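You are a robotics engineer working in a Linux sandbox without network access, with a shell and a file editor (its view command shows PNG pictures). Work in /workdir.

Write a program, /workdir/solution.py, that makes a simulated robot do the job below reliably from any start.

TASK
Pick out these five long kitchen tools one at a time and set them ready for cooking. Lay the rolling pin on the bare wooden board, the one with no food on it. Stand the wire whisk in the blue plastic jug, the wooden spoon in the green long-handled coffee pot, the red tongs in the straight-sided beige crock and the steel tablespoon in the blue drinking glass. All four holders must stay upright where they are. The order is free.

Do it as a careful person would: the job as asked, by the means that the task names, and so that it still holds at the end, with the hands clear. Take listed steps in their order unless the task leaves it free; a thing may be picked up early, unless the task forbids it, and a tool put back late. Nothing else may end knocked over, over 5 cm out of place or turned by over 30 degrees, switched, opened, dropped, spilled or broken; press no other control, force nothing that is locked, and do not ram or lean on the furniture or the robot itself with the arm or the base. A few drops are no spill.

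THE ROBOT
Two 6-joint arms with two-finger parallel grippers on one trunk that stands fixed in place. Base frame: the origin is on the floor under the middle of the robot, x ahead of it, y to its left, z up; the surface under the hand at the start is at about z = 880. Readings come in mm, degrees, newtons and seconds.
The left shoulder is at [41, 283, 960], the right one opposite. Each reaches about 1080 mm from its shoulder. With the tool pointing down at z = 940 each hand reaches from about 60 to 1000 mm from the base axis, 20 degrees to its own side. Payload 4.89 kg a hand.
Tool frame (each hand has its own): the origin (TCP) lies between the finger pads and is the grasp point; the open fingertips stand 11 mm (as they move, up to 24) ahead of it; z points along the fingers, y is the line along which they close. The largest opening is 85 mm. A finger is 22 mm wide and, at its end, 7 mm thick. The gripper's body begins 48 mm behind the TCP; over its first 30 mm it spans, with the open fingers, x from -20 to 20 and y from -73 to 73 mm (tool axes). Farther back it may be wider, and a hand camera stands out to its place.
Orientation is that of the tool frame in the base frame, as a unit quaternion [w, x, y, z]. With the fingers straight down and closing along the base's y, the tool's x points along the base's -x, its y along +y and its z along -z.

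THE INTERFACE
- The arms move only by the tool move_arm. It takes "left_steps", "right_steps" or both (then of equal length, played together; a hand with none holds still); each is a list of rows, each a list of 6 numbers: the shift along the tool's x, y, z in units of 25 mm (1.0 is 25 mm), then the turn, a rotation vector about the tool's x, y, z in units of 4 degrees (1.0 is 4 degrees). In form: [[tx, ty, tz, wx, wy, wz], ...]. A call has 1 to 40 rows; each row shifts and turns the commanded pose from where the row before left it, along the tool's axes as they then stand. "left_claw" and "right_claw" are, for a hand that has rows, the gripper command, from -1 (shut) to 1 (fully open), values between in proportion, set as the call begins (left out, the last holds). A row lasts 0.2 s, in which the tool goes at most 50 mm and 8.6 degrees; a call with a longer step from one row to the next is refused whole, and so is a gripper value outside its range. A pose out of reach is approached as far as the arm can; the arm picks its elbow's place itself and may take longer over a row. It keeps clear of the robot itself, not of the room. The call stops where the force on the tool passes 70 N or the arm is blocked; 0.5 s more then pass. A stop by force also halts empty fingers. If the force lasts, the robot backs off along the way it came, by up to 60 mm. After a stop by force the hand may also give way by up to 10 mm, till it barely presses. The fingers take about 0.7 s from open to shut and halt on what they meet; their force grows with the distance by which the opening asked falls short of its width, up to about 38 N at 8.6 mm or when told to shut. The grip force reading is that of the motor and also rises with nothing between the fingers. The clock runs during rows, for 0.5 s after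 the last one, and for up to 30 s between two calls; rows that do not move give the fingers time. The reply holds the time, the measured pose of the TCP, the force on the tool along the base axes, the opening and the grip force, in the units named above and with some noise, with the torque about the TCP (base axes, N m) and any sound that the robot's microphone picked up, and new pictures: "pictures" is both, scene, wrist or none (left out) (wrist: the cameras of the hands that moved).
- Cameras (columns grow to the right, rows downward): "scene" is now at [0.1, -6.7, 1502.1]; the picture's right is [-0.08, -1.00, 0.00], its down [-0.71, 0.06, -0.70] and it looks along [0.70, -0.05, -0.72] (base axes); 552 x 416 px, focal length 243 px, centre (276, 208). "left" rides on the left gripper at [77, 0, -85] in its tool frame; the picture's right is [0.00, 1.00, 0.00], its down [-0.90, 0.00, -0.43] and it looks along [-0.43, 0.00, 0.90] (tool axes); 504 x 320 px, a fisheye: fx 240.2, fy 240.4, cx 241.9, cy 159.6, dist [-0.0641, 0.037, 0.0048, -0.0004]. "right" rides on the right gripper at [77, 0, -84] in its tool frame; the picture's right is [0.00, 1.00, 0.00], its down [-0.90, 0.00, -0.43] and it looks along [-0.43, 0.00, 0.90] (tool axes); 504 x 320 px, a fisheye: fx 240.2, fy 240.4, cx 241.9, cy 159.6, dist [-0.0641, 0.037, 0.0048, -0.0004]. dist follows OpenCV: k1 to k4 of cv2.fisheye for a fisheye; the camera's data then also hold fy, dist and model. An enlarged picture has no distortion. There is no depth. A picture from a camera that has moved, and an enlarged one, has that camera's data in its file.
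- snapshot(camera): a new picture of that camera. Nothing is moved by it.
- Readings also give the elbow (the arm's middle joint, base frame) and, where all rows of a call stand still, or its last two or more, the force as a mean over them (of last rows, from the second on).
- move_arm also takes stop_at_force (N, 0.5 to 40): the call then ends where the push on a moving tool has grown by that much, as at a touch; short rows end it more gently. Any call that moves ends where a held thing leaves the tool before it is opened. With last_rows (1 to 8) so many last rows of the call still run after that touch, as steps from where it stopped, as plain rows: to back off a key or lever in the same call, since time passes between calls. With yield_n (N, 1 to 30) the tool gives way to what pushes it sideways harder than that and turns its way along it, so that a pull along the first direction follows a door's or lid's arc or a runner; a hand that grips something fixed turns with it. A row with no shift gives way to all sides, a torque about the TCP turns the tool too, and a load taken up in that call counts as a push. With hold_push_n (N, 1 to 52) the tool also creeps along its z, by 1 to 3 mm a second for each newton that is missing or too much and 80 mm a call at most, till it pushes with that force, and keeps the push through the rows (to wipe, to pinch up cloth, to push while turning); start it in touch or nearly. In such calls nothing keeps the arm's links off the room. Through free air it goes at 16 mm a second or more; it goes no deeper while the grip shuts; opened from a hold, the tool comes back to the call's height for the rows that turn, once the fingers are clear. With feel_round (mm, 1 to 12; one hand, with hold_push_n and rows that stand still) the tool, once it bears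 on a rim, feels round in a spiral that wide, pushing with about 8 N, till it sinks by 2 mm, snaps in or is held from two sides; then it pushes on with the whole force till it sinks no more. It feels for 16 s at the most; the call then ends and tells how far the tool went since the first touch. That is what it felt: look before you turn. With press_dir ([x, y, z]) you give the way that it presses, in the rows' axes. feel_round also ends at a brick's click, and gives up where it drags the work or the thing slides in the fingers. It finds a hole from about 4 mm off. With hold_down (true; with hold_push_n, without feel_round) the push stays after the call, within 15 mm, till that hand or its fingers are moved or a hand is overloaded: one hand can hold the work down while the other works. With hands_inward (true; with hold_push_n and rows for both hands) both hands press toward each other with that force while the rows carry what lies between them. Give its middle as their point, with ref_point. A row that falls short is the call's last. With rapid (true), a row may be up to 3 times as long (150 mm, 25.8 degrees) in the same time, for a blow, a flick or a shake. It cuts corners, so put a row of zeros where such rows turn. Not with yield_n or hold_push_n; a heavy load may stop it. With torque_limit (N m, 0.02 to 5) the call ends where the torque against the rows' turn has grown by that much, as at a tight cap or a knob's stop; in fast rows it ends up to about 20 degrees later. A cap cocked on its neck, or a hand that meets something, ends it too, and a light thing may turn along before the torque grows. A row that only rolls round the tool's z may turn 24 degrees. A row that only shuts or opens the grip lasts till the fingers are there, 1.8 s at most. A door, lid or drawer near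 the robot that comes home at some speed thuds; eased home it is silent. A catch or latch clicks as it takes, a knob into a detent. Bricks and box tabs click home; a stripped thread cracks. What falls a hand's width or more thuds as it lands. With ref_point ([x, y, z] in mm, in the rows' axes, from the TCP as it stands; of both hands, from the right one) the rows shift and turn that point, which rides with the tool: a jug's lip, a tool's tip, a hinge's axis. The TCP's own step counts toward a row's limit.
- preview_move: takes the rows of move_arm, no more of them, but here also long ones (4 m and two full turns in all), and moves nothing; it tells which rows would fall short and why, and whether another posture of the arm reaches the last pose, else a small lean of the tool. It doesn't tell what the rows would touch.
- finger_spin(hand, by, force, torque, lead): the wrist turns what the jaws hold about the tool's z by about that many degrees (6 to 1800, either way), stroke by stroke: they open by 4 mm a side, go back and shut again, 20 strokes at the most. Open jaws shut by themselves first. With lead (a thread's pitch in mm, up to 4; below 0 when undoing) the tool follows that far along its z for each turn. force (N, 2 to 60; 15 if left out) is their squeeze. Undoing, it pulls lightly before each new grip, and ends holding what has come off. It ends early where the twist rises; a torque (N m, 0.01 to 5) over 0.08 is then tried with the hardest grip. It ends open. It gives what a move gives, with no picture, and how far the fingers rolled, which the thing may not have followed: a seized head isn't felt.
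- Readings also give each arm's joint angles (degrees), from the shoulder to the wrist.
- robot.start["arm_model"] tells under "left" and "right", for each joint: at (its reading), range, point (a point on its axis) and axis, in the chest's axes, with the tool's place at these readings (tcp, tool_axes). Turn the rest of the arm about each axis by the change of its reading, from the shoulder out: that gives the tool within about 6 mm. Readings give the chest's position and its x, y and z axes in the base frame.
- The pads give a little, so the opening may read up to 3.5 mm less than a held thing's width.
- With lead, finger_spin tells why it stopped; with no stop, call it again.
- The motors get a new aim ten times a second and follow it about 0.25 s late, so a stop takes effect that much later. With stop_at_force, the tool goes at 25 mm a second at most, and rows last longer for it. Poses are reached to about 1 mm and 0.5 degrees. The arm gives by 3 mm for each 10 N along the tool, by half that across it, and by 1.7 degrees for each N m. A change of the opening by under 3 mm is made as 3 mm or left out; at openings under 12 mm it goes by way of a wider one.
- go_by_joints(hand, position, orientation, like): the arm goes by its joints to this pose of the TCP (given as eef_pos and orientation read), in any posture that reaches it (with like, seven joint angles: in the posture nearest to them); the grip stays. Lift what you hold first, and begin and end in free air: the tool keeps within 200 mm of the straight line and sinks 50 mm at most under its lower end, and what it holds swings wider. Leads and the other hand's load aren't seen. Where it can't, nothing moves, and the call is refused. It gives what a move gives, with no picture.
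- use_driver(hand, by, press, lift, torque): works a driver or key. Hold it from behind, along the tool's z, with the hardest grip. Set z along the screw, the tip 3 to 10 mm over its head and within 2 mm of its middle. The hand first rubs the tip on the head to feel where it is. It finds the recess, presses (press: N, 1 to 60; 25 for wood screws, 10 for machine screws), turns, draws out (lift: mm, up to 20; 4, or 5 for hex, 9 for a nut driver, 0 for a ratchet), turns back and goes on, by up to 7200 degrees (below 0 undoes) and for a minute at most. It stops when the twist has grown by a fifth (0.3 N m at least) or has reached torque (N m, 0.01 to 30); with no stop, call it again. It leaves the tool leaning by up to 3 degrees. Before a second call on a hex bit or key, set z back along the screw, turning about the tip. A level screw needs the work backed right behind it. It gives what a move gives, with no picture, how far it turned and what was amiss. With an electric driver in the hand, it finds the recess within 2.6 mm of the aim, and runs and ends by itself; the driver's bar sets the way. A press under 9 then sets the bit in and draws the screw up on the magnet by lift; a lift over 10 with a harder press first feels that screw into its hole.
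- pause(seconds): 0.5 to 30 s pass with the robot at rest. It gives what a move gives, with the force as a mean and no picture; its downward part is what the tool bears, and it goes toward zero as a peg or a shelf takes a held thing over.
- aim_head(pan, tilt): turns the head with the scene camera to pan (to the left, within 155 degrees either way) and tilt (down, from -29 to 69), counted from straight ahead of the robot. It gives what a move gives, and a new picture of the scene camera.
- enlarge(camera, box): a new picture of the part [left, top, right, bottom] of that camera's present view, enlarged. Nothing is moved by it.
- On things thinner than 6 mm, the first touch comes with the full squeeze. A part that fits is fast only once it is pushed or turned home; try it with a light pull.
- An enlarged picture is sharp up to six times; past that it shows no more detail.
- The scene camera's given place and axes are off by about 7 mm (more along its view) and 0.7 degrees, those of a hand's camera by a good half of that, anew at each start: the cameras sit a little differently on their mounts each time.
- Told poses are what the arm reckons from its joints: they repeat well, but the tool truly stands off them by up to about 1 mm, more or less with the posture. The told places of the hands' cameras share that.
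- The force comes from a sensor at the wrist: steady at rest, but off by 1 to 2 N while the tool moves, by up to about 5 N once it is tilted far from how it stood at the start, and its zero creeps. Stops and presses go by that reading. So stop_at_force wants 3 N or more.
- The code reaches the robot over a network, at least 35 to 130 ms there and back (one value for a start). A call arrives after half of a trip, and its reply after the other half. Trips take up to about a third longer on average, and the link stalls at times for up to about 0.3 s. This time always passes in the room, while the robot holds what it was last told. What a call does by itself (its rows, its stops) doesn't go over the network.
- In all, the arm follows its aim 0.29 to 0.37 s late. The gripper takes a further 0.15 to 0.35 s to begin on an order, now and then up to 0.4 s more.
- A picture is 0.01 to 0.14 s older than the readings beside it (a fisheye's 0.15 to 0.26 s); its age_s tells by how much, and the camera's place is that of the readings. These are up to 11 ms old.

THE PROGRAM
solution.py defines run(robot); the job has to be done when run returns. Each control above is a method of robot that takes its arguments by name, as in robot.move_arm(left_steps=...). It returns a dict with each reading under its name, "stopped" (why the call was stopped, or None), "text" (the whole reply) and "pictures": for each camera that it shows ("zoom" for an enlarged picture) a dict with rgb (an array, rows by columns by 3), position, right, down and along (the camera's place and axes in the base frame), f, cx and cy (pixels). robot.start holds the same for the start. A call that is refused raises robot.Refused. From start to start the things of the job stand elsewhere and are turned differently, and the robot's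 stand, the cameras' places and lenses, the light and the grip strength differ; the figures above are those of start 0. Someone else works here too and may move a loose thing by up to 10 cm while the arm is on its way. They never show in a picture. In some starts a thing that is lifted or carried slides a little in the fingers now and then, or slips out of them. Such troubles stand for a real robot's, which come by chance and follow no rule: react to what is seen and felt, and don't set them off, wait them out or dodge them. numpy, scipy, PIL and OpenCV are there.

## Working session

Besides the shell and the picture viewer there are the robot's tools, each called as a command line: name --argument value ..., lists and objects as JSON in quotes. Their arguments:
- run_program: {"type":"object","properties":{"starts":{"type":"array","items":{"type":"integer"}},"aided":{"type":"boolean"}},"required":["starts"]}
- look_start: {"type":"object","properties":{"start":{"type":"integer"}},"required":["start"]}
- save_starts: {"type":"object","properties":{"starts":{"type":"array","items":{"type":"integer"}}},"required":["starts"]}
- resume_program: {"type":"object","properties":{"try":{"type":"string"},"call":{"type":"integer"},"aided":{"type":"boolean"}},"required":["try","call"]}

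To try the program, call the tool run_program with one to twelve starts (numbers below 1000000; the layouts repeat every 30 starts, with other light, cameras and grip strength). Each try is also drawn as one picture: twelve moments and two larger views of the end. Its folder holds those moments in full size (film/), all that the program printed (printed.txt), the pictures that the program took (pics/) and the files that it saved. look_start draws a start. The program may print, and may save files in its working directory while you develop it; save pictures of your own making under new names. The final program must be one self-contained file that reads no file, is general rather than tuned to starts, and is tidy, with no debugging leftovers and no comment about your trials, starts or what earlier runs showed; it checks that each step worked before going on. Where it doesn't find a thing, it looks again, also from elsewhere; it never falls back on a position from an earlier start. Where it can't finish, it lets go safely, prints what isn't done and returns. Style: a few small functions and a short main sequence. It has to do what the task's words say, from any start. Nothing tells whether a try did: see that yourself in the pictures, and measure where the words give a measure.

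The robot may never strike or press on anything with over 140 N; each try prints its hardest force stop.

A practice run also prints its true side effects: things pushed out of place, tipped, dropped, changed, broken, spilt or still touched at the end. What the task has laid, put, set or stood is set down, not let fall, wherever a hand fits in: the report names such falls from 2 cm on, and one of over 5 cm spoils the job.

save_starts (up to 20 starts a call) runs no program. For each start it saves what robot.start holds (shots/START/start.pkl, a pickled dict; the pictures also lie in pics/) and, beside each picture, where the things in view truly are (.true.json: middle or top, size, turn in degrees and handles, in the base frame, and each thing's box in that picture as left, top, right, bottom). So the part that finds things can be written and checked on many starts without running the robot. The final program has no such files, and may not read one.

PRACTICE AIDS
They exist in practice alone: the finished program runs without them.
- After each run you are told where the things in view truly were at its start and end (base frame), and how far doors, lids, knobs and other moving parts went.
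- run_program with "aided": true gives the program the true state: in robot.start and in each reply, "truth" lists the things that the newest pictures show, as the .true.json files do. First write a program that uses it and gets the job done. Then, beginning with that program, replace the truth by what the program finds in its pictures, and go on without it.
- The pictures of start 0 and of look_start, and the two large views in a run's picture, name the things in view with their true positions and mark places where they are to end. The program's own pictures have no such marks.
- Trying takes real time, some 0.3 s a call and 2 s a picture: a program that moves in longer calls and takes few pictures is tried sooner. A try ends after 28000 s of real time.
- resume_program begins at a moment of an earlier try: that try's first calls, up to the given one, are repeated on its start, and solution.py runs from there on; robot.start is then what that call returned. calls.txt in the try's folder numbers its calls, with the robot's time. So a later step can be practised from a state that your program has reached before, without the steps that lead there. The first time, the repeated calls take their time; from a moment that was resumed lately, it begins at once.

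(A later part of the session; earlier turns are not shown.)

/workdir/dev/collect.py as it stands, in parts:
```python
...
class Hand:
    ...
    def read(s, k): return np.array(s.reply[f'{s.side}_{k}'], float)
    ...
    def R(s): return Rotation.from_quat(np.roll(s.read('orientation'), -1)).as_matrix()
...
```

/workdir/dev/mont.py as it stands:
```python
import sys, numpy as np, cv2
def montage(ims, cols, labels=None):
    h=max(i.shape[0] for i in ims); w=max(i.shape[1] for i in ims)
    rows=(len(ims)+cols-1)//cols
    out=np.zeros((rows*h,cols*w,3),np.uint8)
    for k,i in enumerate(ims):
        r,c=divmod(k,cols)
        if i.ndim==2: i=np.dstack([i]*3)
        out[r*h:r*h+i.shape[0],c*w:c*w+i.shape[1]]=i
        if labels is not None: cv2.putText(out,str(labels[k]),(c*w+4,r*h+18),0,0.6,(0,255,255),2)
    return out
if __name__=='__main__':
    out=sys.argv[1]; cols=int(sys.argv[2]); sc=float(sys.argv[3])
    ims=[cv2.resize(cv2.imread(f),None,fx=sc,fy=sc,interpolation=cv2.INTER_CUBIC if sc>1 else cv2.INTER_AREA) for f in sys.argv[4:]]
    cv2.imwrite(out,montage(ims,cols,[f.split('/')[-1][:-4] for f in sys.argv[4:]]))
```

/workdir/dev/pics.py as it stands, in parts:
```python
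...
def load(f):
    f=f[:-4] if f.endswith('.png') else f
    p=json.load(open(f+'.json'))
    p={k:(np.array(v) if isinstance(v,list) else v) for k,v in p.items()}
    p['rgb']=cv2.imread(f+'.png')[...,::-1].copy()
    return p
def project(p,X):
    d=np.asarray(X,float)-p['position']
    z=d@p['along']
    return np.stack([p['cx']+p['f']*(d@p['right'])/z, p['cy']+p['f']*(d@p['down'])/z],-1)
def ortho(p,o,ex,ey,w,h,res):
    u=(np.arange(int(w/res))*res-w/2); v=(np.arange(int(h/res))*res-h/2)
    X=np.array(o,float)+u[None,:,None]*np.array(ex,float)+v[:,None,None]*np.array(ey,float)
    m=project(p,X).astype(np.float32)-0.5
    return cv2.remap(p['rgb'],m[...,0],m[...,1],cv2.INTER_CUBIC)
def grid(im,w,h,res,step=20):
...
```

```bash
cd /workdir
python3 - <<'E'
import json,glob
for k in range(30):
    T={}
    for f in glob.glob(f'shots/{k}/pics/*.true.json'):
        d=json.load(open(f)); d=d if isinstance(d,list) else d.get('things',d)
        for t in d: T[t['name']]=t
    g=lambda n:(lambda t:'(%4d,%4d|%4d)'%(*t.get('top',t.get('centre'))[:2],t['yaw']) if t else ' '*16)(T.get(n))
    print('%2d'%k,*[n[:3]+g(n) for n in ('round baking tray','tablespoon','tumbler','laban crock','bread board','jug','rakweh','whisk')])
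print({n:(t.get('centre',t.get('top')),t.get('size')) for n,t in T.items()})
E
```

```text
 0 rou( 650,  70|  90) tab( 567,-279| 113) tum( 964,  49| 100) lab( 800,-180|  90) bre( 547,-506| -76) jug( 690, 370|  90) rak( 514, 540| -80) whi( 650, 145| 180)
 1 rou( 700,  20|  90) tab( 578,-240|  90) tum(1011,  52|-106) lab( 850,-230|  90) bre( 630,-350|-180) jug( 740, 320|  90) rak                 whi( 708, 101|  -1)
 2 rou( 700,  20|  90) tab( 606,-223| -85) tum( 986, -12|-158) lab( 850,-230|  90) bre( 646,-430|-108) jug( 740, 320|  90) rak( 529, 496|   0) whi( 700,  95| 180)
 3 rou( 650, -30|  90) tab( 584,-275|  90) tum( 906, -69| 101) lab( 816,-300|  91) bre( 544,-523| -77) jug( 690, 270|  90) rak( 540, 270|  90) whi( 650,  45| 180)
 4 rou( 600, -30|  90) tab( 534,-275|  90) tum( 880,  -9| -76) lab( 750,-280|  90) bre( 489,-469|-104) jug( 636, 327| -95) rak( 490, 270|  90) whi( 600,  45| 180)
 5 rou( 650,  20|  90) tab( 532,-274| -65) tum( 937,  38|  86) lab( 800,-230|  90) bre( 587,-527| -81) jug( 690, 320|  90) rak( 492, 518|   3) whi( 639,  92| 180)
 6 rou( 700, -30|  90) tab( 554,-279| -80) tum(1020, -60| 158) lab( 850,-280|  90) bre( 630,-400| 180) jug( 740, 270|  90) rak( 607, 378| -89) whi( 700,  45| 180)
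 7 rou                 tab( 534,-225|  90) tum( 911, -13|  66) lab( 750,-230|  90) bre( 566,-405| -84) jug( 631, 366| -93) rak( 480, 367| 102) whi( 600,  95| 180)
 8 rou( 700,  20|  90) tab( 574,-308|-119) tum( 986,   8|  16) lab( 850,-230|  90) bre( 646,-541|  86) jug( 740, 320|  90) rak( 590, 320|  90) whi( 700,  95| 180)
 9 rou( 650,  20|  90) tab( 584,-225|  90) tum( 962,  33| 162) lab( 800,-230|  90) bre( 529,-538|  89) jug( 690, 320|  90) rak( 515, 445| 100) whi( 650,  95| 180)
10 rou( 650,  70|  90) tab( 584,-175|  90) tum( 928,  58|-171) lab( 800,-180|  90) bre( 580,-300|-180) jug( 690, 370|  90) rak                 whi( 665, 163|   7)
11 rou( 650, -30|  90) tab( 584,-275|  90) tum( 949, -51|  52) lab( 800,-280|  90) bre( 581,-484| -83) jug( 690, 270|  90) rak( 540, 270|  90) whi( 650,  45| 180)
12 rou( 700,  70|  90) tab( 634,-175|  90) tum(1018,  82| 121) lab( 850,-180|  90) bre( 570,-357| -92) jug( 733, 389| 103) rak( 586, 418|  90) whi( 700, 145| 180)
13 rou( 600,  20|  90) tab( 534,-225|  90) tum( 907, -19|  45) lab( 750,-230|  90) bre( 530,-350| 180) jug( 640, 320|  90) rak                 whi( 600,  95| 180)
14 rou( 650,  20|  90) tab( 524,-281| -22) tum( 910,  -2|-140) lab( 800,-230|  90) bre( 608,-544|  89) jug( 690, 320|  90) rak( 540, 320|  90) whi( 650,  95|-180)
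15 rou( 700,  20|  90) tab( 634,-225|  90) tum( 979,  19| 107) lab( 850,-230|  90) bre( 630,-350| 180) jug( 740, 320|  90) rak( 560, 317|  97) whi( 697, 116|-176)
16 rou( 700,  70|  90) tab( 726,-266|   9) tum( 998,  37| -48) lab( 850,-180|  90) bre( 599,-461|  90) jug( 735, 395| 100) rak( 590, 370|  90) whi( 700, 145| 180)
17 rou( 650,  20|  90) tab( 584,-225|  90) tum( 961,  47| -60) lab( 800,-230|  90) bre( 560,-535|-118) jug( 689, 420|  91) rak( 540, 320|  90) whi( 650,  95| 180)
18 rou( 600,  70|  90) tab( 573,-218| -65) tum( 855,  19| -91) lab( 750,-180|  90) bre( 536,-480| 108) jug( 630, 411| -83) rak( 460, 502|  95) whi( 600, 145| 180)
19 rou( 700,  70|  90) tab( 623,-174|  98) tum( 969, 101| 173) lab( 850,-180|  90) bre( 598,-375|  54) jug( 720, 408| -83) rak( 590, 370|  90) whi( 700, 145| 180)
20 rou( 650,  20|  90) tab( 584,-225|  90) tum( 939, -25|  66) lab( 800,-230|  90) bre( 570,-467| 113) jug( 676, 395|  94) rak( 515, 428| -96) whi( 650,  95| 180)
21 rou( 650,  20|  90) tab( 517,-261| -93) tum( 943,  41|  93) lab( 800,-230|  90) bre( 547,-476| -67) jug( 690, 320|  90) rak( 540, 320|  90) whi( 650,  95| 180)
22 rou( 600, -30|  90) tab( 534,-275|  90) tum( 896, -55| 156) lab( 750,-280|  90) bre( 530,-400| 180) jug( 640, 270|  90) rak( 490, 270|  90) whi( 600,  45| 180)
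23 rou( 700,  20|  90) tab( 634,-225|  90) tum( 952, -28|  76) lab( 850,-230|  90) bre( 630,-350|-180) jug( 740, 320|  90) rak( 561, 437|  87) whi( 700,  95|-180)
24 rou( 650, -30|  90) tab( 473,-347| 165) tum( 913, -58|-113) lab( 800,-280|  90) bre( 614,-512|  95) jug( 664, 258|  91) rak( 540, 270|  90) whi( 650,  45| 180)
25 rou( 650,  20|  90) tab( 584,-225|  90) tum( 910,  65|   2) lab( 800,-230|  90) bre( 525,-440| -79) jug( 687, 434| -90) rak( 540, 320|  90) whi( 650,  95| 180)
26 rou( 600, -30|  90) tab( 534,-275|  90) tum( 894,  -7|-159) lab( 750,-280|  90) bre( 529,-618|  78) jug( 640, 270|  90) rak( 490, 270|  90) whi( 600,  45|-180)
27 rou( 650,  20|  90) tab( 529,-262|  96) tum( 949, -19|-126) lab( 800,-230|  90) bre( 590,-486| 108) jug( 671, 441|  81) rak( 485, 314|  81) whi( 650,  95| 180)
28 rou( 700,  70|  90) tab( 634,-175|  90) tum( 952,  55|-175) lab( 850,-180|  90) bre( 619,-372|-122) jug( 740, 370|  90) rak( 590, 370|  90) whi( 700, 145| 180)
29 rou( 650,  20|  90) tab( 550,-227| -94) tum( 912, -33|   6) lab( 800,-230|  90) bre( 557,-463| 137) jug( 690, 320|  90) rak( 540, 320|  90) whi( 647, 142| 180)
{'rolling pin': ([615.0, 20.0, 915.0], [420.0, 55.0, 55.0]), 'bread board': ([557.0, -463.0, 886.0], [280.0, 150.0, 12.0]), 'tablespoon': ([550.0, -227.0, 883.0], [39.0, 176.0, 7.0]), 'tumbler': ([912.0, -33.0, 890.0], [42.0, 42.0]), 'tongs': ([654.0, -66.0, 904.0], [269.0, 45.0, 30.0]), 'laban crock': ([800.0, -230.0, 886.0], [67.0, 67.0]), 'whisk': ([647.0, 142.0, 911.0], [289.0, 56.0, 53.0]), 'jug': ([690.0, 320.0, 884.0], [71.0, 71.0]), 'wooden spoon': ([650.0, -49.0, 892.0], [299.0, 48.0, 16.0]), 'rakweh': ([540.0, 320.0, 884.0], [74.0, 74.0]), 'coffee pot': ([540.0, 389.0, 955.0], [242.0, 104.0, 150.0]), 'measuring jug': ([690.0, 345.0, 945.0], [165.0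, 116.0, 130.0]), 'round baking tray': ([650.0, 20.0, 894.0], [400.0, 390.0, 29.0]), 'yoghurt crock': ([800.0, -230.0, 933.0], [110.0, 105.0, 105.0]), 'dough ball': ([820.0, 275.0, 909.0], [62.0, 62.0, 35.0]), 'orange half': ([773.0, -375.0, 915.0], [76.0, 76.0, 37.0])}
```

```bash
cd /workdir
P=runs/008_start42/pics; python3 dev/mont.py view/a.png 4 0.95 $P/010_zoom.png $P/020_zoom.png $P/015_zoom.png $P/034_zoom.png $P/068_zoom.png $P/100_zoom.png $P/122_zoom.png $P/109_zoom.png
```

```text
(no output)
```

View /workdir/view/a.png

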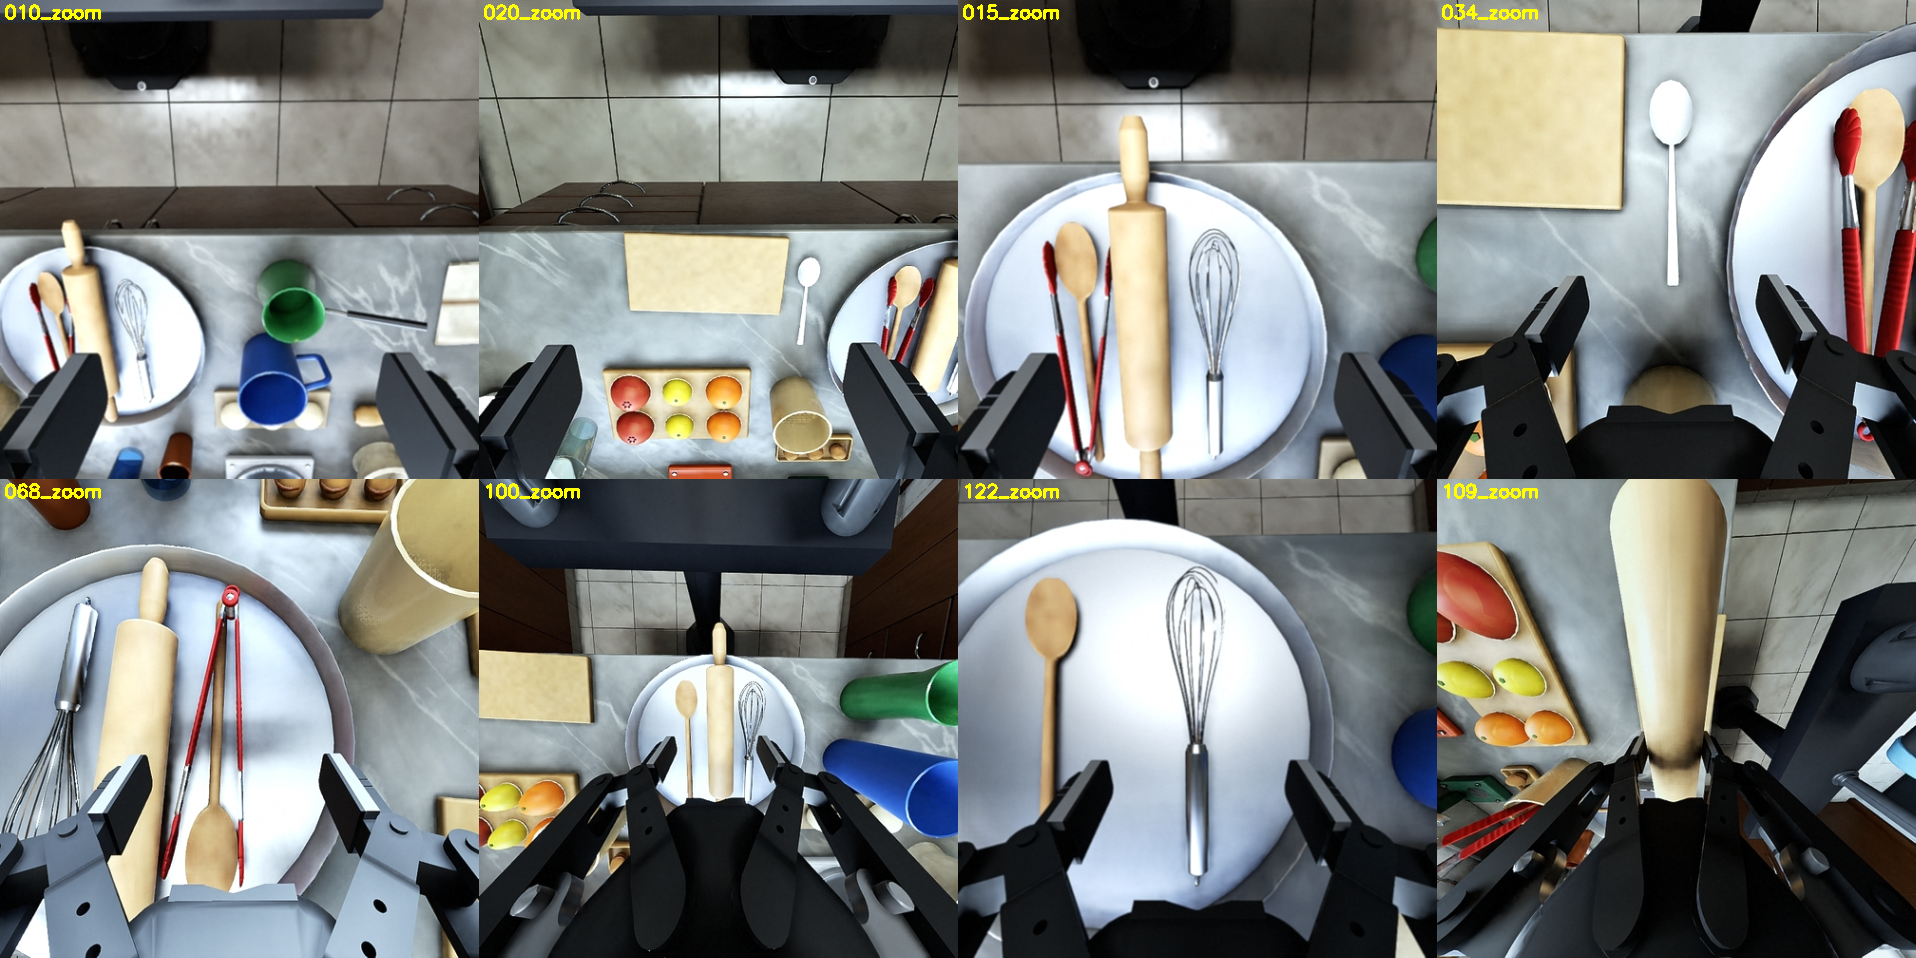

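```bash
cd /workdir; cat > dev/vis.py <<'E'
import cv2
import numpy as np

UP = np.array([0.0, 0.0, 1.0])
COUNTER = 880.0
# Hue (degrees), its half range, least and greatest saturation.
COLOURS = {'wood': (36, 20, .17, .68), 'red': (356, 18, .42, 2), 'blue': (218, 28, .42, 2),
           'green': (140, 32, .3, 2), 'steel': (0, 400, -1, .33), 'vivid': (30, 55, .62, 2)}


def heading(yaw):
    yaw = np.radians(yaw)
    return np.stack([np.cos(yaw), np.sin(yaw), 0 * yaw], -1)


def blur(image, sigma):
    return cv2.GaussianBlur(image, (0, 0), sigma)


def resample(line, count):
    line = np.array(line, float)
    run = np.r_[0, np.cumsum(np.linalg.norm(np.diff(line, axis=0), axis=1))]
    return np.stack([np.interp(np.linspace(0, run[-1], count), run, c) for c in line.T], 1)


class Shape:
    """Edges and colour samples of a thing, along its axis (x), across it (y) and toward the camera (z)."""

    def __init__(self, colour, profile, flat=False, rings=(), inset=2.5):
        self.colour, self.flat = colour, flat
        half = resample(profile, 33)
        normal = np.gradient(half, axis=0) @ [[0, 1], [-1, 0]]
        normal /= np.linalg.norm(normal, axis=1, keepdims=True)
        mirrored = lambda line: [np.c_[line * (1, side), 0 * line[:, 0]] for side in (1, -1)]
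        lines = mirrored(half)
        for x, radius, span in rings:
            turn = np.radians(np.linspace(-span, span, span // 8))
            lines.append(np.c_[x + 0 * turn, radius * np.sin(turn), radius * np.cos(turn)])
        self.starts = np.vstack([line[:-1] for line in lines])
        self.ends = np.vstack([line[1:] for line in lines])
        self.inside = np.vstack(mirrored(half - inset * normal))
        self.outside = np.vstack(mirrored(half + 4 * normal))


class View:
    """A pinhole picture, prepared for matching shapes."""

    def __init__(self, picture, correction=0):
        right, down, along = (np.array(picture[k]) for k in ('right', 'down', 'along'))
        self.eye = np.array(picture['position']) + correction
        self.camera = np.array([picture['f'] * right + picture['cx'] * along,
                                picture['f'] * down + picture['cy'] * along, along])
        self.rgb = blur(np.asarray(picture['rgb'], np.float32), .7)
        slope = cv2.Sobel(self.rgb, -1, 1, 0, scale=1 / 8) + 1j * cv2.Sobel(self.rgb, -1, 0, 1, scale=1 / 8)
        field = (slope ** 2).mean(2) / ((abs(slope) ** 2).mean(2) + 20)
        self.edges = {sigma: blur(field.real, sigma) + 1j * blur(field.imag, sigma) for sigma in (1.2, 3)}
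        hue, saturation, _ = cv2.split(cv2.cvtColor(self.rgb + 3, cv2.COLOR_RGB2HSV))
        self.colours = {
            name: np.clip(np.minimum.reduce([(reach - abs((hue - middle + 180) % 360 - 180)) / 8,
                                             (saturation - low) / .1, (high - saturation) / .1]) + .5, 0, 1)
            for name, (middle, reach, low, high) in COLOURS.items()}

    def pixels(self, points, origin, frame):
        mapping = (self.camera @ frame).astype(np.float32)
        offset = ((origin - self.eye) @ self.camera.T).astype(np.float32)
        ray = mapping @ points.T.astype(np.float32) + offset[..., None]
        return (ray[..., 0, :] + 1j * ray[..., 1, :]) / np.maximum(ray[..., 2, :], 1)

    def sample(self, image, pixels):
        rows, columns = image.shape
        x, y = pixels.real.astype(np.int32), pixels.imag.astype(np.int32)
        seen = (x >= 0) & (x < columns) & (y >= 0) & (y < rows)
        return image.ravel()[(y * columns + x) * seen] * seen

    def match(self, shape, origin, axis, across, sigma, detail=False):
        if not shape.flat:
            across = np.cross(self.eye - origin, axis)
            across /= np.linalg.norm(across, axis=-1, keepdims=True)
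        axis, across = np.broadcast_arrays(axis, across)
        frame = np.stack([axis, across, np.cross(axis, across)], -1)
        start, end, inside, outside = (self.pixels(points, origin, frame) for points in
                                       (shape.starts, shape.ends, shape.inside, shape.outside))
        along = (end - start).conj() / (abs(end - start) + 1e-3)
        edge = -(self.sample(self.edges[sigma], (start + end) / 2) * along * along).real
        colour = self.colours[shape.colour]
        i, o = self.sample(colour, inside), self.sample(colour, outside)
        if detail: return edge, i, o, start, end
        half = edge.shape[1] // 2
        return edge.mean(1) * i.mean(1) + (shape.colour != 'steel') * .4 * (i.mean(1) - o.mean(1))

    def outlines(self, height):
        """Places (x, y, yaw) of the picture's edges, taken to lie at a height."""
        field = self.edges[1.2]
        y, x = np.nonzero(abs(field[::2, ::2]) > .5)
        pixel = 2 * (x + 1j * y) + .5 + .5j
        ends = []
        for step in (0, 1j * np.sqrt(field[2 * y, 2 * x])):
            ray = np.c_[(pixel + step).real, (pixel + step).imag, np.ones(len(x))] @ np.linalg.inv(self.camera).T
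            ends.append(self.eye + ray * (height - self.eye[2]) / np.minimum(ray[:, 2:], -1e-3))
        step = ends[1] - ends[0]
        return np.c_[ends[0][:, :2], np.degrees(np.arctan2(step[:, 1], step[:, 0]))]


def best_fit(score, seeds, spread):
    """The best parameters near any of the seeds, and their score."""
    random = np.random.default_rng(0)
    rough = np.concatenate([score(part, 3) for part in np.array_split(seeds, len(seeds) // 2000 + 1)])
    best = seeds[np.argsort(-rough)[:40]]
    for scale, sigma, keep in ((1, 3, 30), (.6, 3, 20), (.4, 1.2, 12), (.3, 1.2, 6), (.15, 1.2, 3), (.08, 1.2, 1)):
        steps = random.normal(size=(60, len(spread))) * spread * scale
        steps[0] = 0
        trials = best[:, None] + steps
        scores = score(trials.reshape(-1, len(spread)), sigma).reshape(len(best), -1)
        order = np.argsort(-scores.max(1))[:keep]
        best = trials[order, scores.argmax(1)[order]]
    return best[0], float(scores.max())
E
cat > dev/ev0.py <<'E'
import sys,pickle,glob,numpy as np,cv2
sys.path.insert(0,'dev')
from pics import *; from mont import montage
def unit(a): return np.array([np.cos(np.radians(a)), np.sin(np.radians(a)), 0])
def data(run):
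    L=pickle.load(open(f'runs/{run}/log.pkl','rb')); Z=sorted(glob.glob(f'runs/{run}/pics/*_zoom.png'),key=lambda f:int(f.split('/')[-1].split('_')[0]))
    return list(zip(L,Z))
if __name__=='__main__':
    ims=[]
    D=data('008_start42')+data('008_start36')
    for name,z in (('tablespoon',883),('tongs',905),('whisk',905),('wooden spoon',892),('rolling pin',915)):
      for l,f in [(l,f) for l,f in D if l.get('name')==name and l['kind']=='hover'][:1]:
        t=l['all'][name]; c=np.array(t['centre']); c[2]=z; yaw=t['yaw']+(90 if name=='tablespoon' else 0)
        print(name,t)
        w=440 if 'pin' in name else 320
        im=ortho(load(f),c,unit(yaw),-unit(yaw+90),w,90,.25)
        ims.append(grid(im,w,90,.25,10))
    cv2.imwrite('view/a.png',montage(ims,1))
E
python3 dev/ev0.py
```

```text
tablespoon {'name': 'tablespoon', 'centre': [634.0, -175.0, 883.0], 'size': [39.0, 176.0, 7.0], 'yaw': 90.0, 'tilt': 0, 'foot_top_z': [880.0, 887.0]}
tongs {'name': 'tongs', 'centre': [704.0, -16.0, 904.0], 'size': [269.0, 45.0, 30.0], 'yaw': 177.0, 'tilt': 2, 'foot_top_z': [884.0, 925.0], 'handles': [[737.0, -3.0, 906.0]]}
whisk {'name': 'whisk', 'centre': [700.0, 146.0, 911.0], 'size': [289.0, 56.0, 53.0], 'yaw': 180.0, 'tilt': 0, 'foot_top_z': [884.0, 937.0], 'handles': [[780.0, 147.0, 898.0]]}
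wooden spoon {'name': 'wooden spoon', 'centre': [700.0, 5.0, 892.0], 'size': [299.0, 48.0, 16.0], 'yaw': -179.0, 'tilt': 0, 'foot_top_z': [884.0, 900.0], 'handles': [[759.0, 6.0, 890.0]]}
rolling pin {'name': 'rolling pin', 'centre': [665.0, 79.0, 915.0], 'size': [420.0, 55.0, 55.0], 'yaw': -179.0, 'tilt': 26, 'foot_top_z': [873.0, 958.0], 'handles': [[835.0, 84.0, 911.0], [495.0, 75.0, 920.0]]}
```

View /workdir/view/a.png

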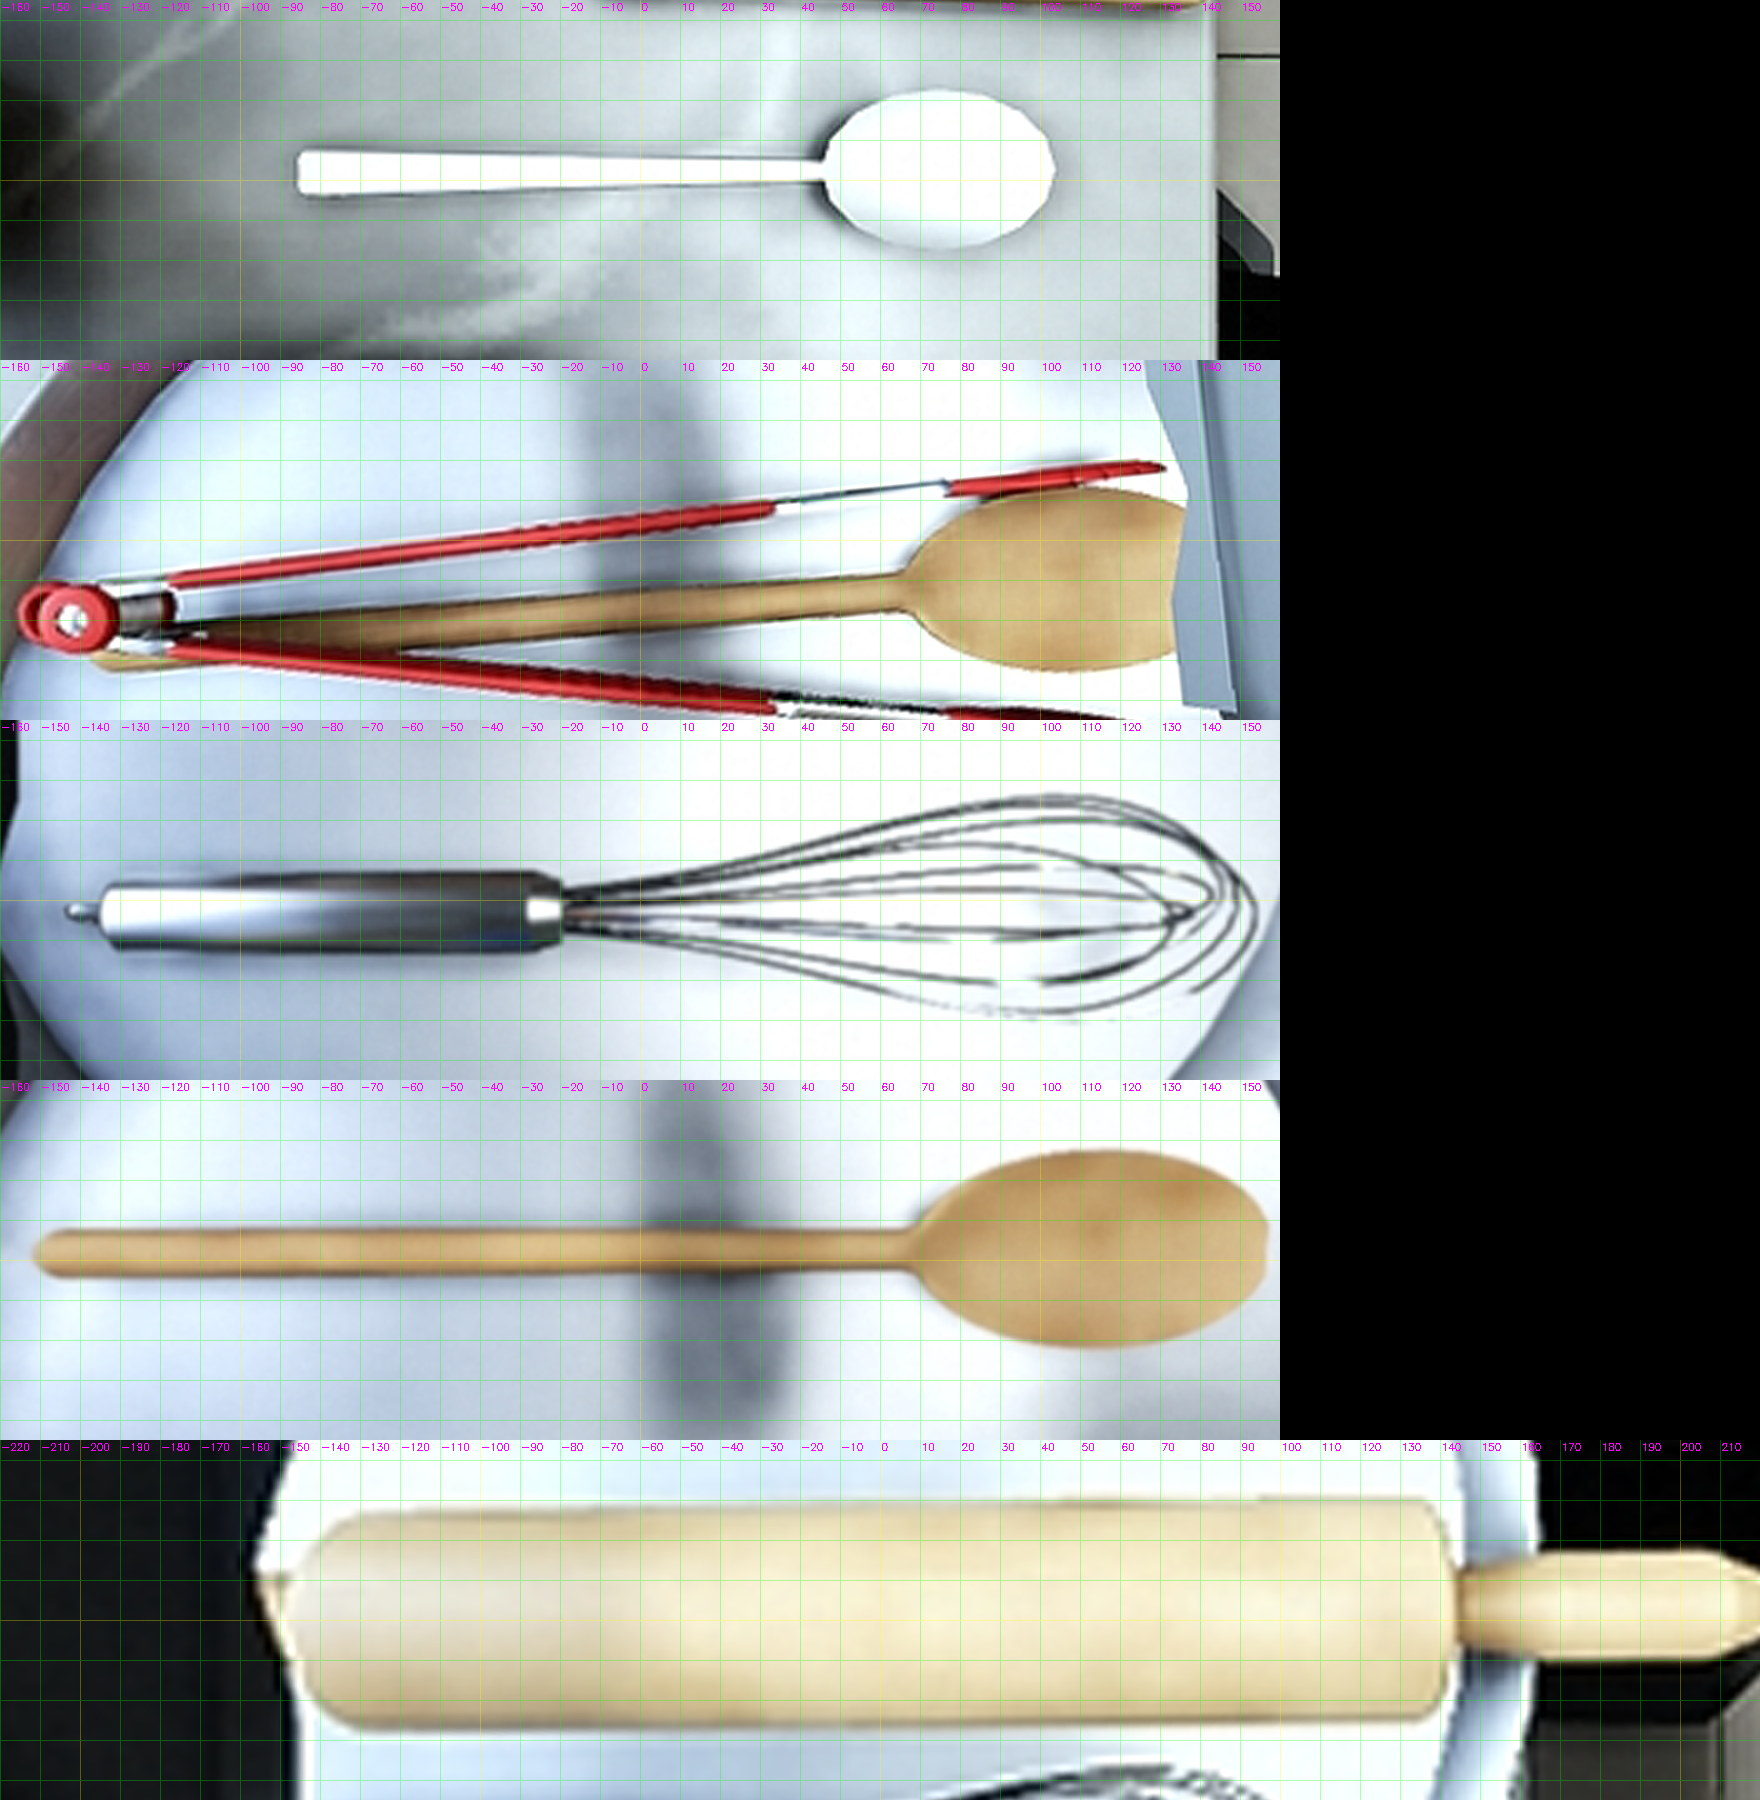

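```bash
cd /workdir; cat > dev/t1.py <<'E'
import sys; sys.path.insert(0,'dev')
from ev0 import *
ims=[]
for run in ('008_start42','008_start36'):
  for l,f in data(run):
    if l['kind']=='above' and l['name'] in ('tongs','wooden spoon'):
        p=load(f); im=cv2.resize(p['rgb'][270:470,:,::-1],None,fx=3.6,fy=3.6,interpolation=cv2.INTER_CUBIC)
        im=(255*(im/255.)**.6).astype(np.uint8)
        for s in (1,-1):
            for line in ([(11,42.6,-26.5),(11,42.6,11),(11,49.6,11),(11,49.6,-26.5),(11,42.6,-26.5),(-11,42.6,-26.5),(-11,42.6,11),(11,42.6,11)],):
                X=l['p']+(np.array(line)*(1,s,1))@l['R'].T
                q=(project(p,X)-(0,270))*3.6
                cv2.polylines(im,[q.round().astype(np.int32)],False,(0,0,255),1)
        ims.append(np.hstack([im[:,:760],im[:,-760:]])[:500]); print(l['width'])
cv2.imwrite('view/a.png',montage(ims,1))
E
python3 dev/t1.py
```

```text
85.1
84.9
85.1
84.8
85.3
85.3
```

View /workdir/view/a.png

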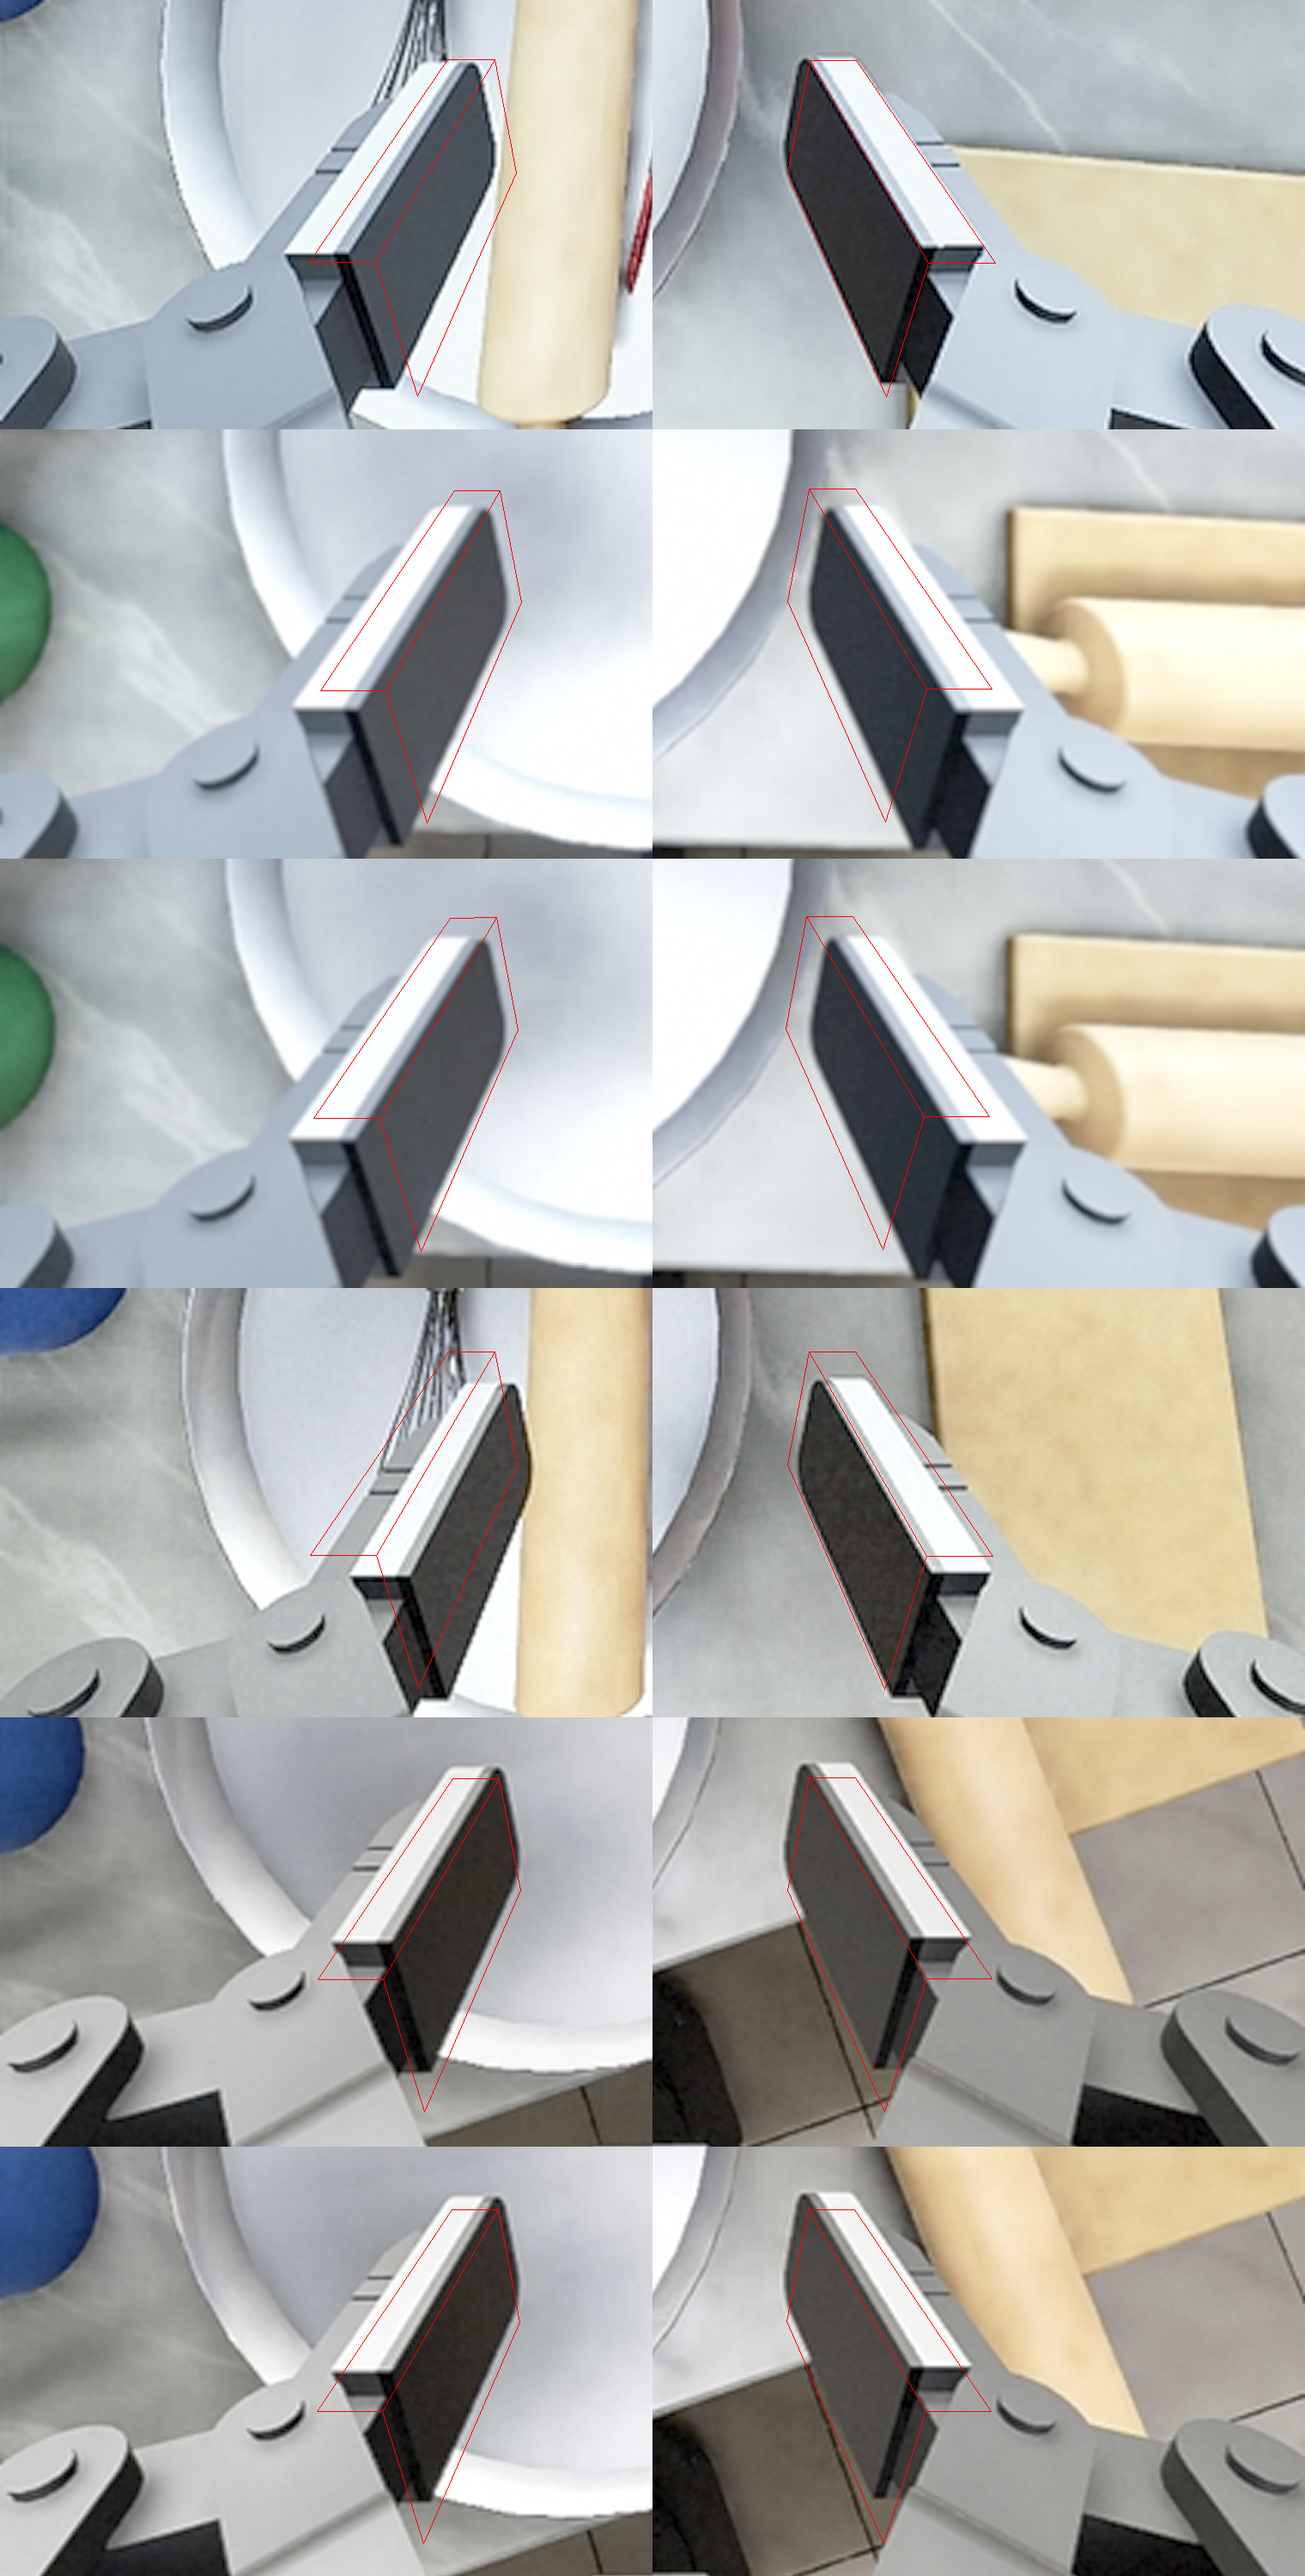

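```bash
cd /workdir; python3 - <<'E'
s=open('dev/vis.py').read()
a=s.index('class Shape:'); b=s.index('class View:')
s=s[:a]+'''def ring(x, radius, start=0, stop=180):
    turn = np.radians(np.linspace(start, stop, 20))
    return np.c_[x + 0 * turn, radius * np.sin(turn), radius * np.cos(turn)]


class Shape:
    """Half the outline of a thing, mirrored: x runs along it, y across it, z out of its plane.

    A shape that is not flat is round, and is rolled about x to face the camera."""

    def __init__(self, colour, profile, wires=(), flat=False):
        self.colour, self.flat = colour, flat
        half = resample(np.pad(profile, ((0, 0), (0, 1))), 33)
        normal = np.cross(UP, np.gradient(half, axis=0))
        normal /= np.linalg.norm(normal, axis=1, keepdims=True)
        lines = [half, *(resample(wire, 17) for wire in wires)]
        self.starts, self.ends, self.inside, self.outside = (
            np.vstack([points, points * (1, -1, 1)]).astype(np.float32) for points in
            (np.vstack([line[:-1] for line in lines]), np.vstack([line[1:] for line in lines]),
             half - 2.5 * normal, half + 4 * normal))


'''+s[b:]
s+='''

SHAPES = {
    'tablespoon': Shape('steel', [(0, 0), (4, 10), (14, 17), (28, 19.5), (42, 17), (52, 10), (56, 2.7), (182, 5.4), (182, 0)], flat=True),
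    'wooden spoon': Shape('wood', [(0, 0), (6, 5.6), (212, 5), (222, 14), (238, 21.5), (258, 24), (278, 21.5), (293, 14), (299, 6), (299, 0)], flat=True),
    'whisk': Shape('steel', [(0, 0), (3, 10), (12, 19), (30, 25.5), (48, 27), (75, 23.5), (110, 14), (145, 6), (167, 4.5), (170, 10), (278, 9.5), (281, 2)]),
    'tongs': Shape('red', [(0, 2), (4, 8), (14, 9), (38, 11), (281, 37.5)], flat=True),
    'rolling pin': Shape('wood', [(0, 0), (0, 7), (12, 13), (45, 13), (73, 10), (75, 27.5), (345, 27.5), (347, 10), (375, 13), (408, 13), (420, 7), (420, 0)]),
    'board': Shape('wood', [(0, 0), (0, 75), (280, 75), (280, 0)], flat=True),
    'jug': Shape('blue', [(0, 50), (130, 58)], [ring(130, 58), ring(130, 55), ring(0, 50, 0, 90)]),
    'pot': Shape('green', [(0, 51), (15, 52), (50, 44), (80, 38), (110, 48)], [ring(110, 48), ring(110, 46), ring(0, 51, 0, 90)]),
    'crock': Shape('wood', [(0, 47), (105, 54)], [ring(105, 54), ring(105, 49), ring(0, 47, 0, 90)]),
    'glass': Shape('blue', [(0, 29), (105, 35.5)], [ring(105, 35.5), ring(105, 33), ring(0, 29, 0, 90)]),
}
FINGERS = Shape('steel', [(-26.5, 49.6), (11, 49.6), (11, 42.6), (-26.5, 42.6), (-26.5, 49.6)], [[(11, 42.6, 0), (11, 42.6, 22), (-26.5, 42.6, 22)]], flat=True)
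REST = {'tablespoon': 885, 'wooden spoon': 892, 'whisk': 903, 'tongs': 908, 'rolling pin': 914, 'board': 892}
LENGTH = {'tablespoon': 182, 'wooden spoon': 299, 'whisk': 289, 'tongs': 281, 'rolling pin': 420, 'board': 280}


def grid(*ranges):
    return np.stack(np.meshgrid(*ranges), -1).reshape(-1, len(ranges)).astype(float)


def on_counter(places):
    return places[(abs(places[:, 0] - 720) < 400) & (abs(places[:, 1]) < 800)]


def lying_frame(name, poses):
    axis = heading(poses[:, 2])
    return np.c_[poses[:, :2], np.full(len(poses), REST[name])] - LENGTH[name] / 2 * axis, axis, heading(poses[:, 2] + 90)


def find_lying(view, name):
    shape = SHAPES[name]
    edges = on_counter(view.outlines(REST[name]))
    steps = shape.ends - shape.starts
    k = ANCHOR[name]
    x, y, _ = (shape.starts[k] + shape.ends[k]) / 2
    seeds = []
    for turn in (0, 180):
        yaw = edges[:, 2] + turn - np.degrees(np.arctan2(steps[k, 1], steps[k, 0]))
        for side in (1,):
            middle = edges[:, :2] - ((x - LENGTH[name] / 2) * heading(yaw) + side * y * heading(yaw + 90))[:, :2]
            seeds.append(np.c_[middle, yaw])
    seeds = np.vstack(seeds)
    return best_fit(lambda poses, sigma: view.match(shape, *lying_frame(name, poses), sigma), seeds, np.array([5, 5, 2.5]))


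ANCHOR = {'tablespoon': 22, 'wooden spoon': 12, 'whisk': 26, 'tongs': 14, 'rolling pin': 16, 'board': 16}


def find_holder(view, name):
    seeds = grid(np.arange(420, 1120, 7), np.arange(-750, 750, 7))
    return best_fit(lambda p, sigma: view.match(SHAPES[name], np.c_[p, np.full(len(p), COUNTER)], UP, None, sigma), seeds, np.array([5, 5]))


def calibrate(view, p, R):
    span = np.arange(-10, 11, 1.5)
    return best_fit(lambda shift, sigma: view.match(FINGERS, p + ([11, 0, 0] - shift) @ R.T, R[:, 2], R[:, 1], sigma), grid(span, span, span), np.ones(3))
'''
s=s.replace("        axis, across = np.broadcast_arrays(axis, across)\n","        origin, axis, across = np.broadcast_arrays(origin, axis, across)\n")
open('dev/vis.py','w').write(s)
E
cat > dev/t1.py <<'E'
import sys,time; sys.path.insert(0,'dev')
from ev0 import *; from vis import *
for run in ('008_start42','008_start36'):
  for side in ('left','right'):
   for l,f in data(run):
    if l['kind'] in('above','parkview','hover') and l['side']==side:
        v=View(load(f)); t=time.time(); c,s=calibrate(v,l['p'],l['R']); print(run,side,l['kind'],l['name'],c.round(1),round(s,2),round(time.time()-t,2))
E
python3 dev/t1.py
```

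```text
008_start42 left parkview  [-2.5 -0.9  5. ] 0.47 0.06
008_start42 left above whisk [-3.3 -0.8  5.1] 0.58 0.04
008_start42 left hover whisk [-4.  -0.4  4.9] 0.58 0.04
008_start42 left above wooden spoon [-2.7 -0.3  4.9] 0.75 0.04
008_start42 left hover wooden spoon [-2.5 -0.7  4.7] 0.71 0.05
008_start42 left above wooden spoon [-2.6 -0.7  5.1] 0.74 0.04
008_start42 left hover wooden spoon [-2.9 -0.8  5.4] 0.7 0.04
008_start42 right parkview  [-3.2  1.2  1.3] 0.51 0.05
008_start42 right above tablespoon [-3.3  1.1  0.4] 0.45 0.04
008_start42 right hover tablespoon [-3.5  1.2  0.5] 0.54 0.04
008_start42 right above tongs [-2.6  1.6  1.1] 0.69 0.05
008_start42 right hover tongs [-3.1  1.9  1.2] 0.68 0.04
008_start42 right above rolling pin [-3.5  1.4  0.2] 0.49 0.04
008_start42 right hover rolling pin [-4.   1.2  2. ] 0.62 0.04
008_start36 left parkview  [-1.7 -0.1 -4. ] 0.47 0.05
008_start36 left above whisk [-2.5 -0.4 -3.2] 0.51 0.05
008_start36 left hover whisk [-2.5 -0.6 -2.7] 0.48 0.05
008_start36 left above wooden spoon [-1.9  0.2 -3.3] 0.71 0.05
008_start36 left hover wooden spoon [-2.2  0.1 -3.4] 0.72 0.04
008_start36 left above wooden spoon [-2.1  0.1 -3.4] 0.72 0.04
008_start36 left hover wooden spoon [-2.   0.3 -3.6] 0.71 0.05
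008_start36 right parkview  [ 4.3 -2.7 -1. ] 0.46 0.05
008_start36 right above tablespoon [ 4.6 -1.7 -0.8] 0.69 0.05
008_start36 right hover tablespoon [ 4.8 -1.8 -0.7] 0.68 0.04
008_start36 right above tongs [ 4.5 -2.2 -1.2] 0.72 0.04
008_start36 right hover tongs [ 5.1 -2.2 -0.4] 0.69 0.04
008_start36 right above rolling pin [ 4.2 -2.3 -1.6] 0.48 0.04
008_start36 right hover rolling pin [ 3.9 -2.5 -0.2] 0.6 0.04
```

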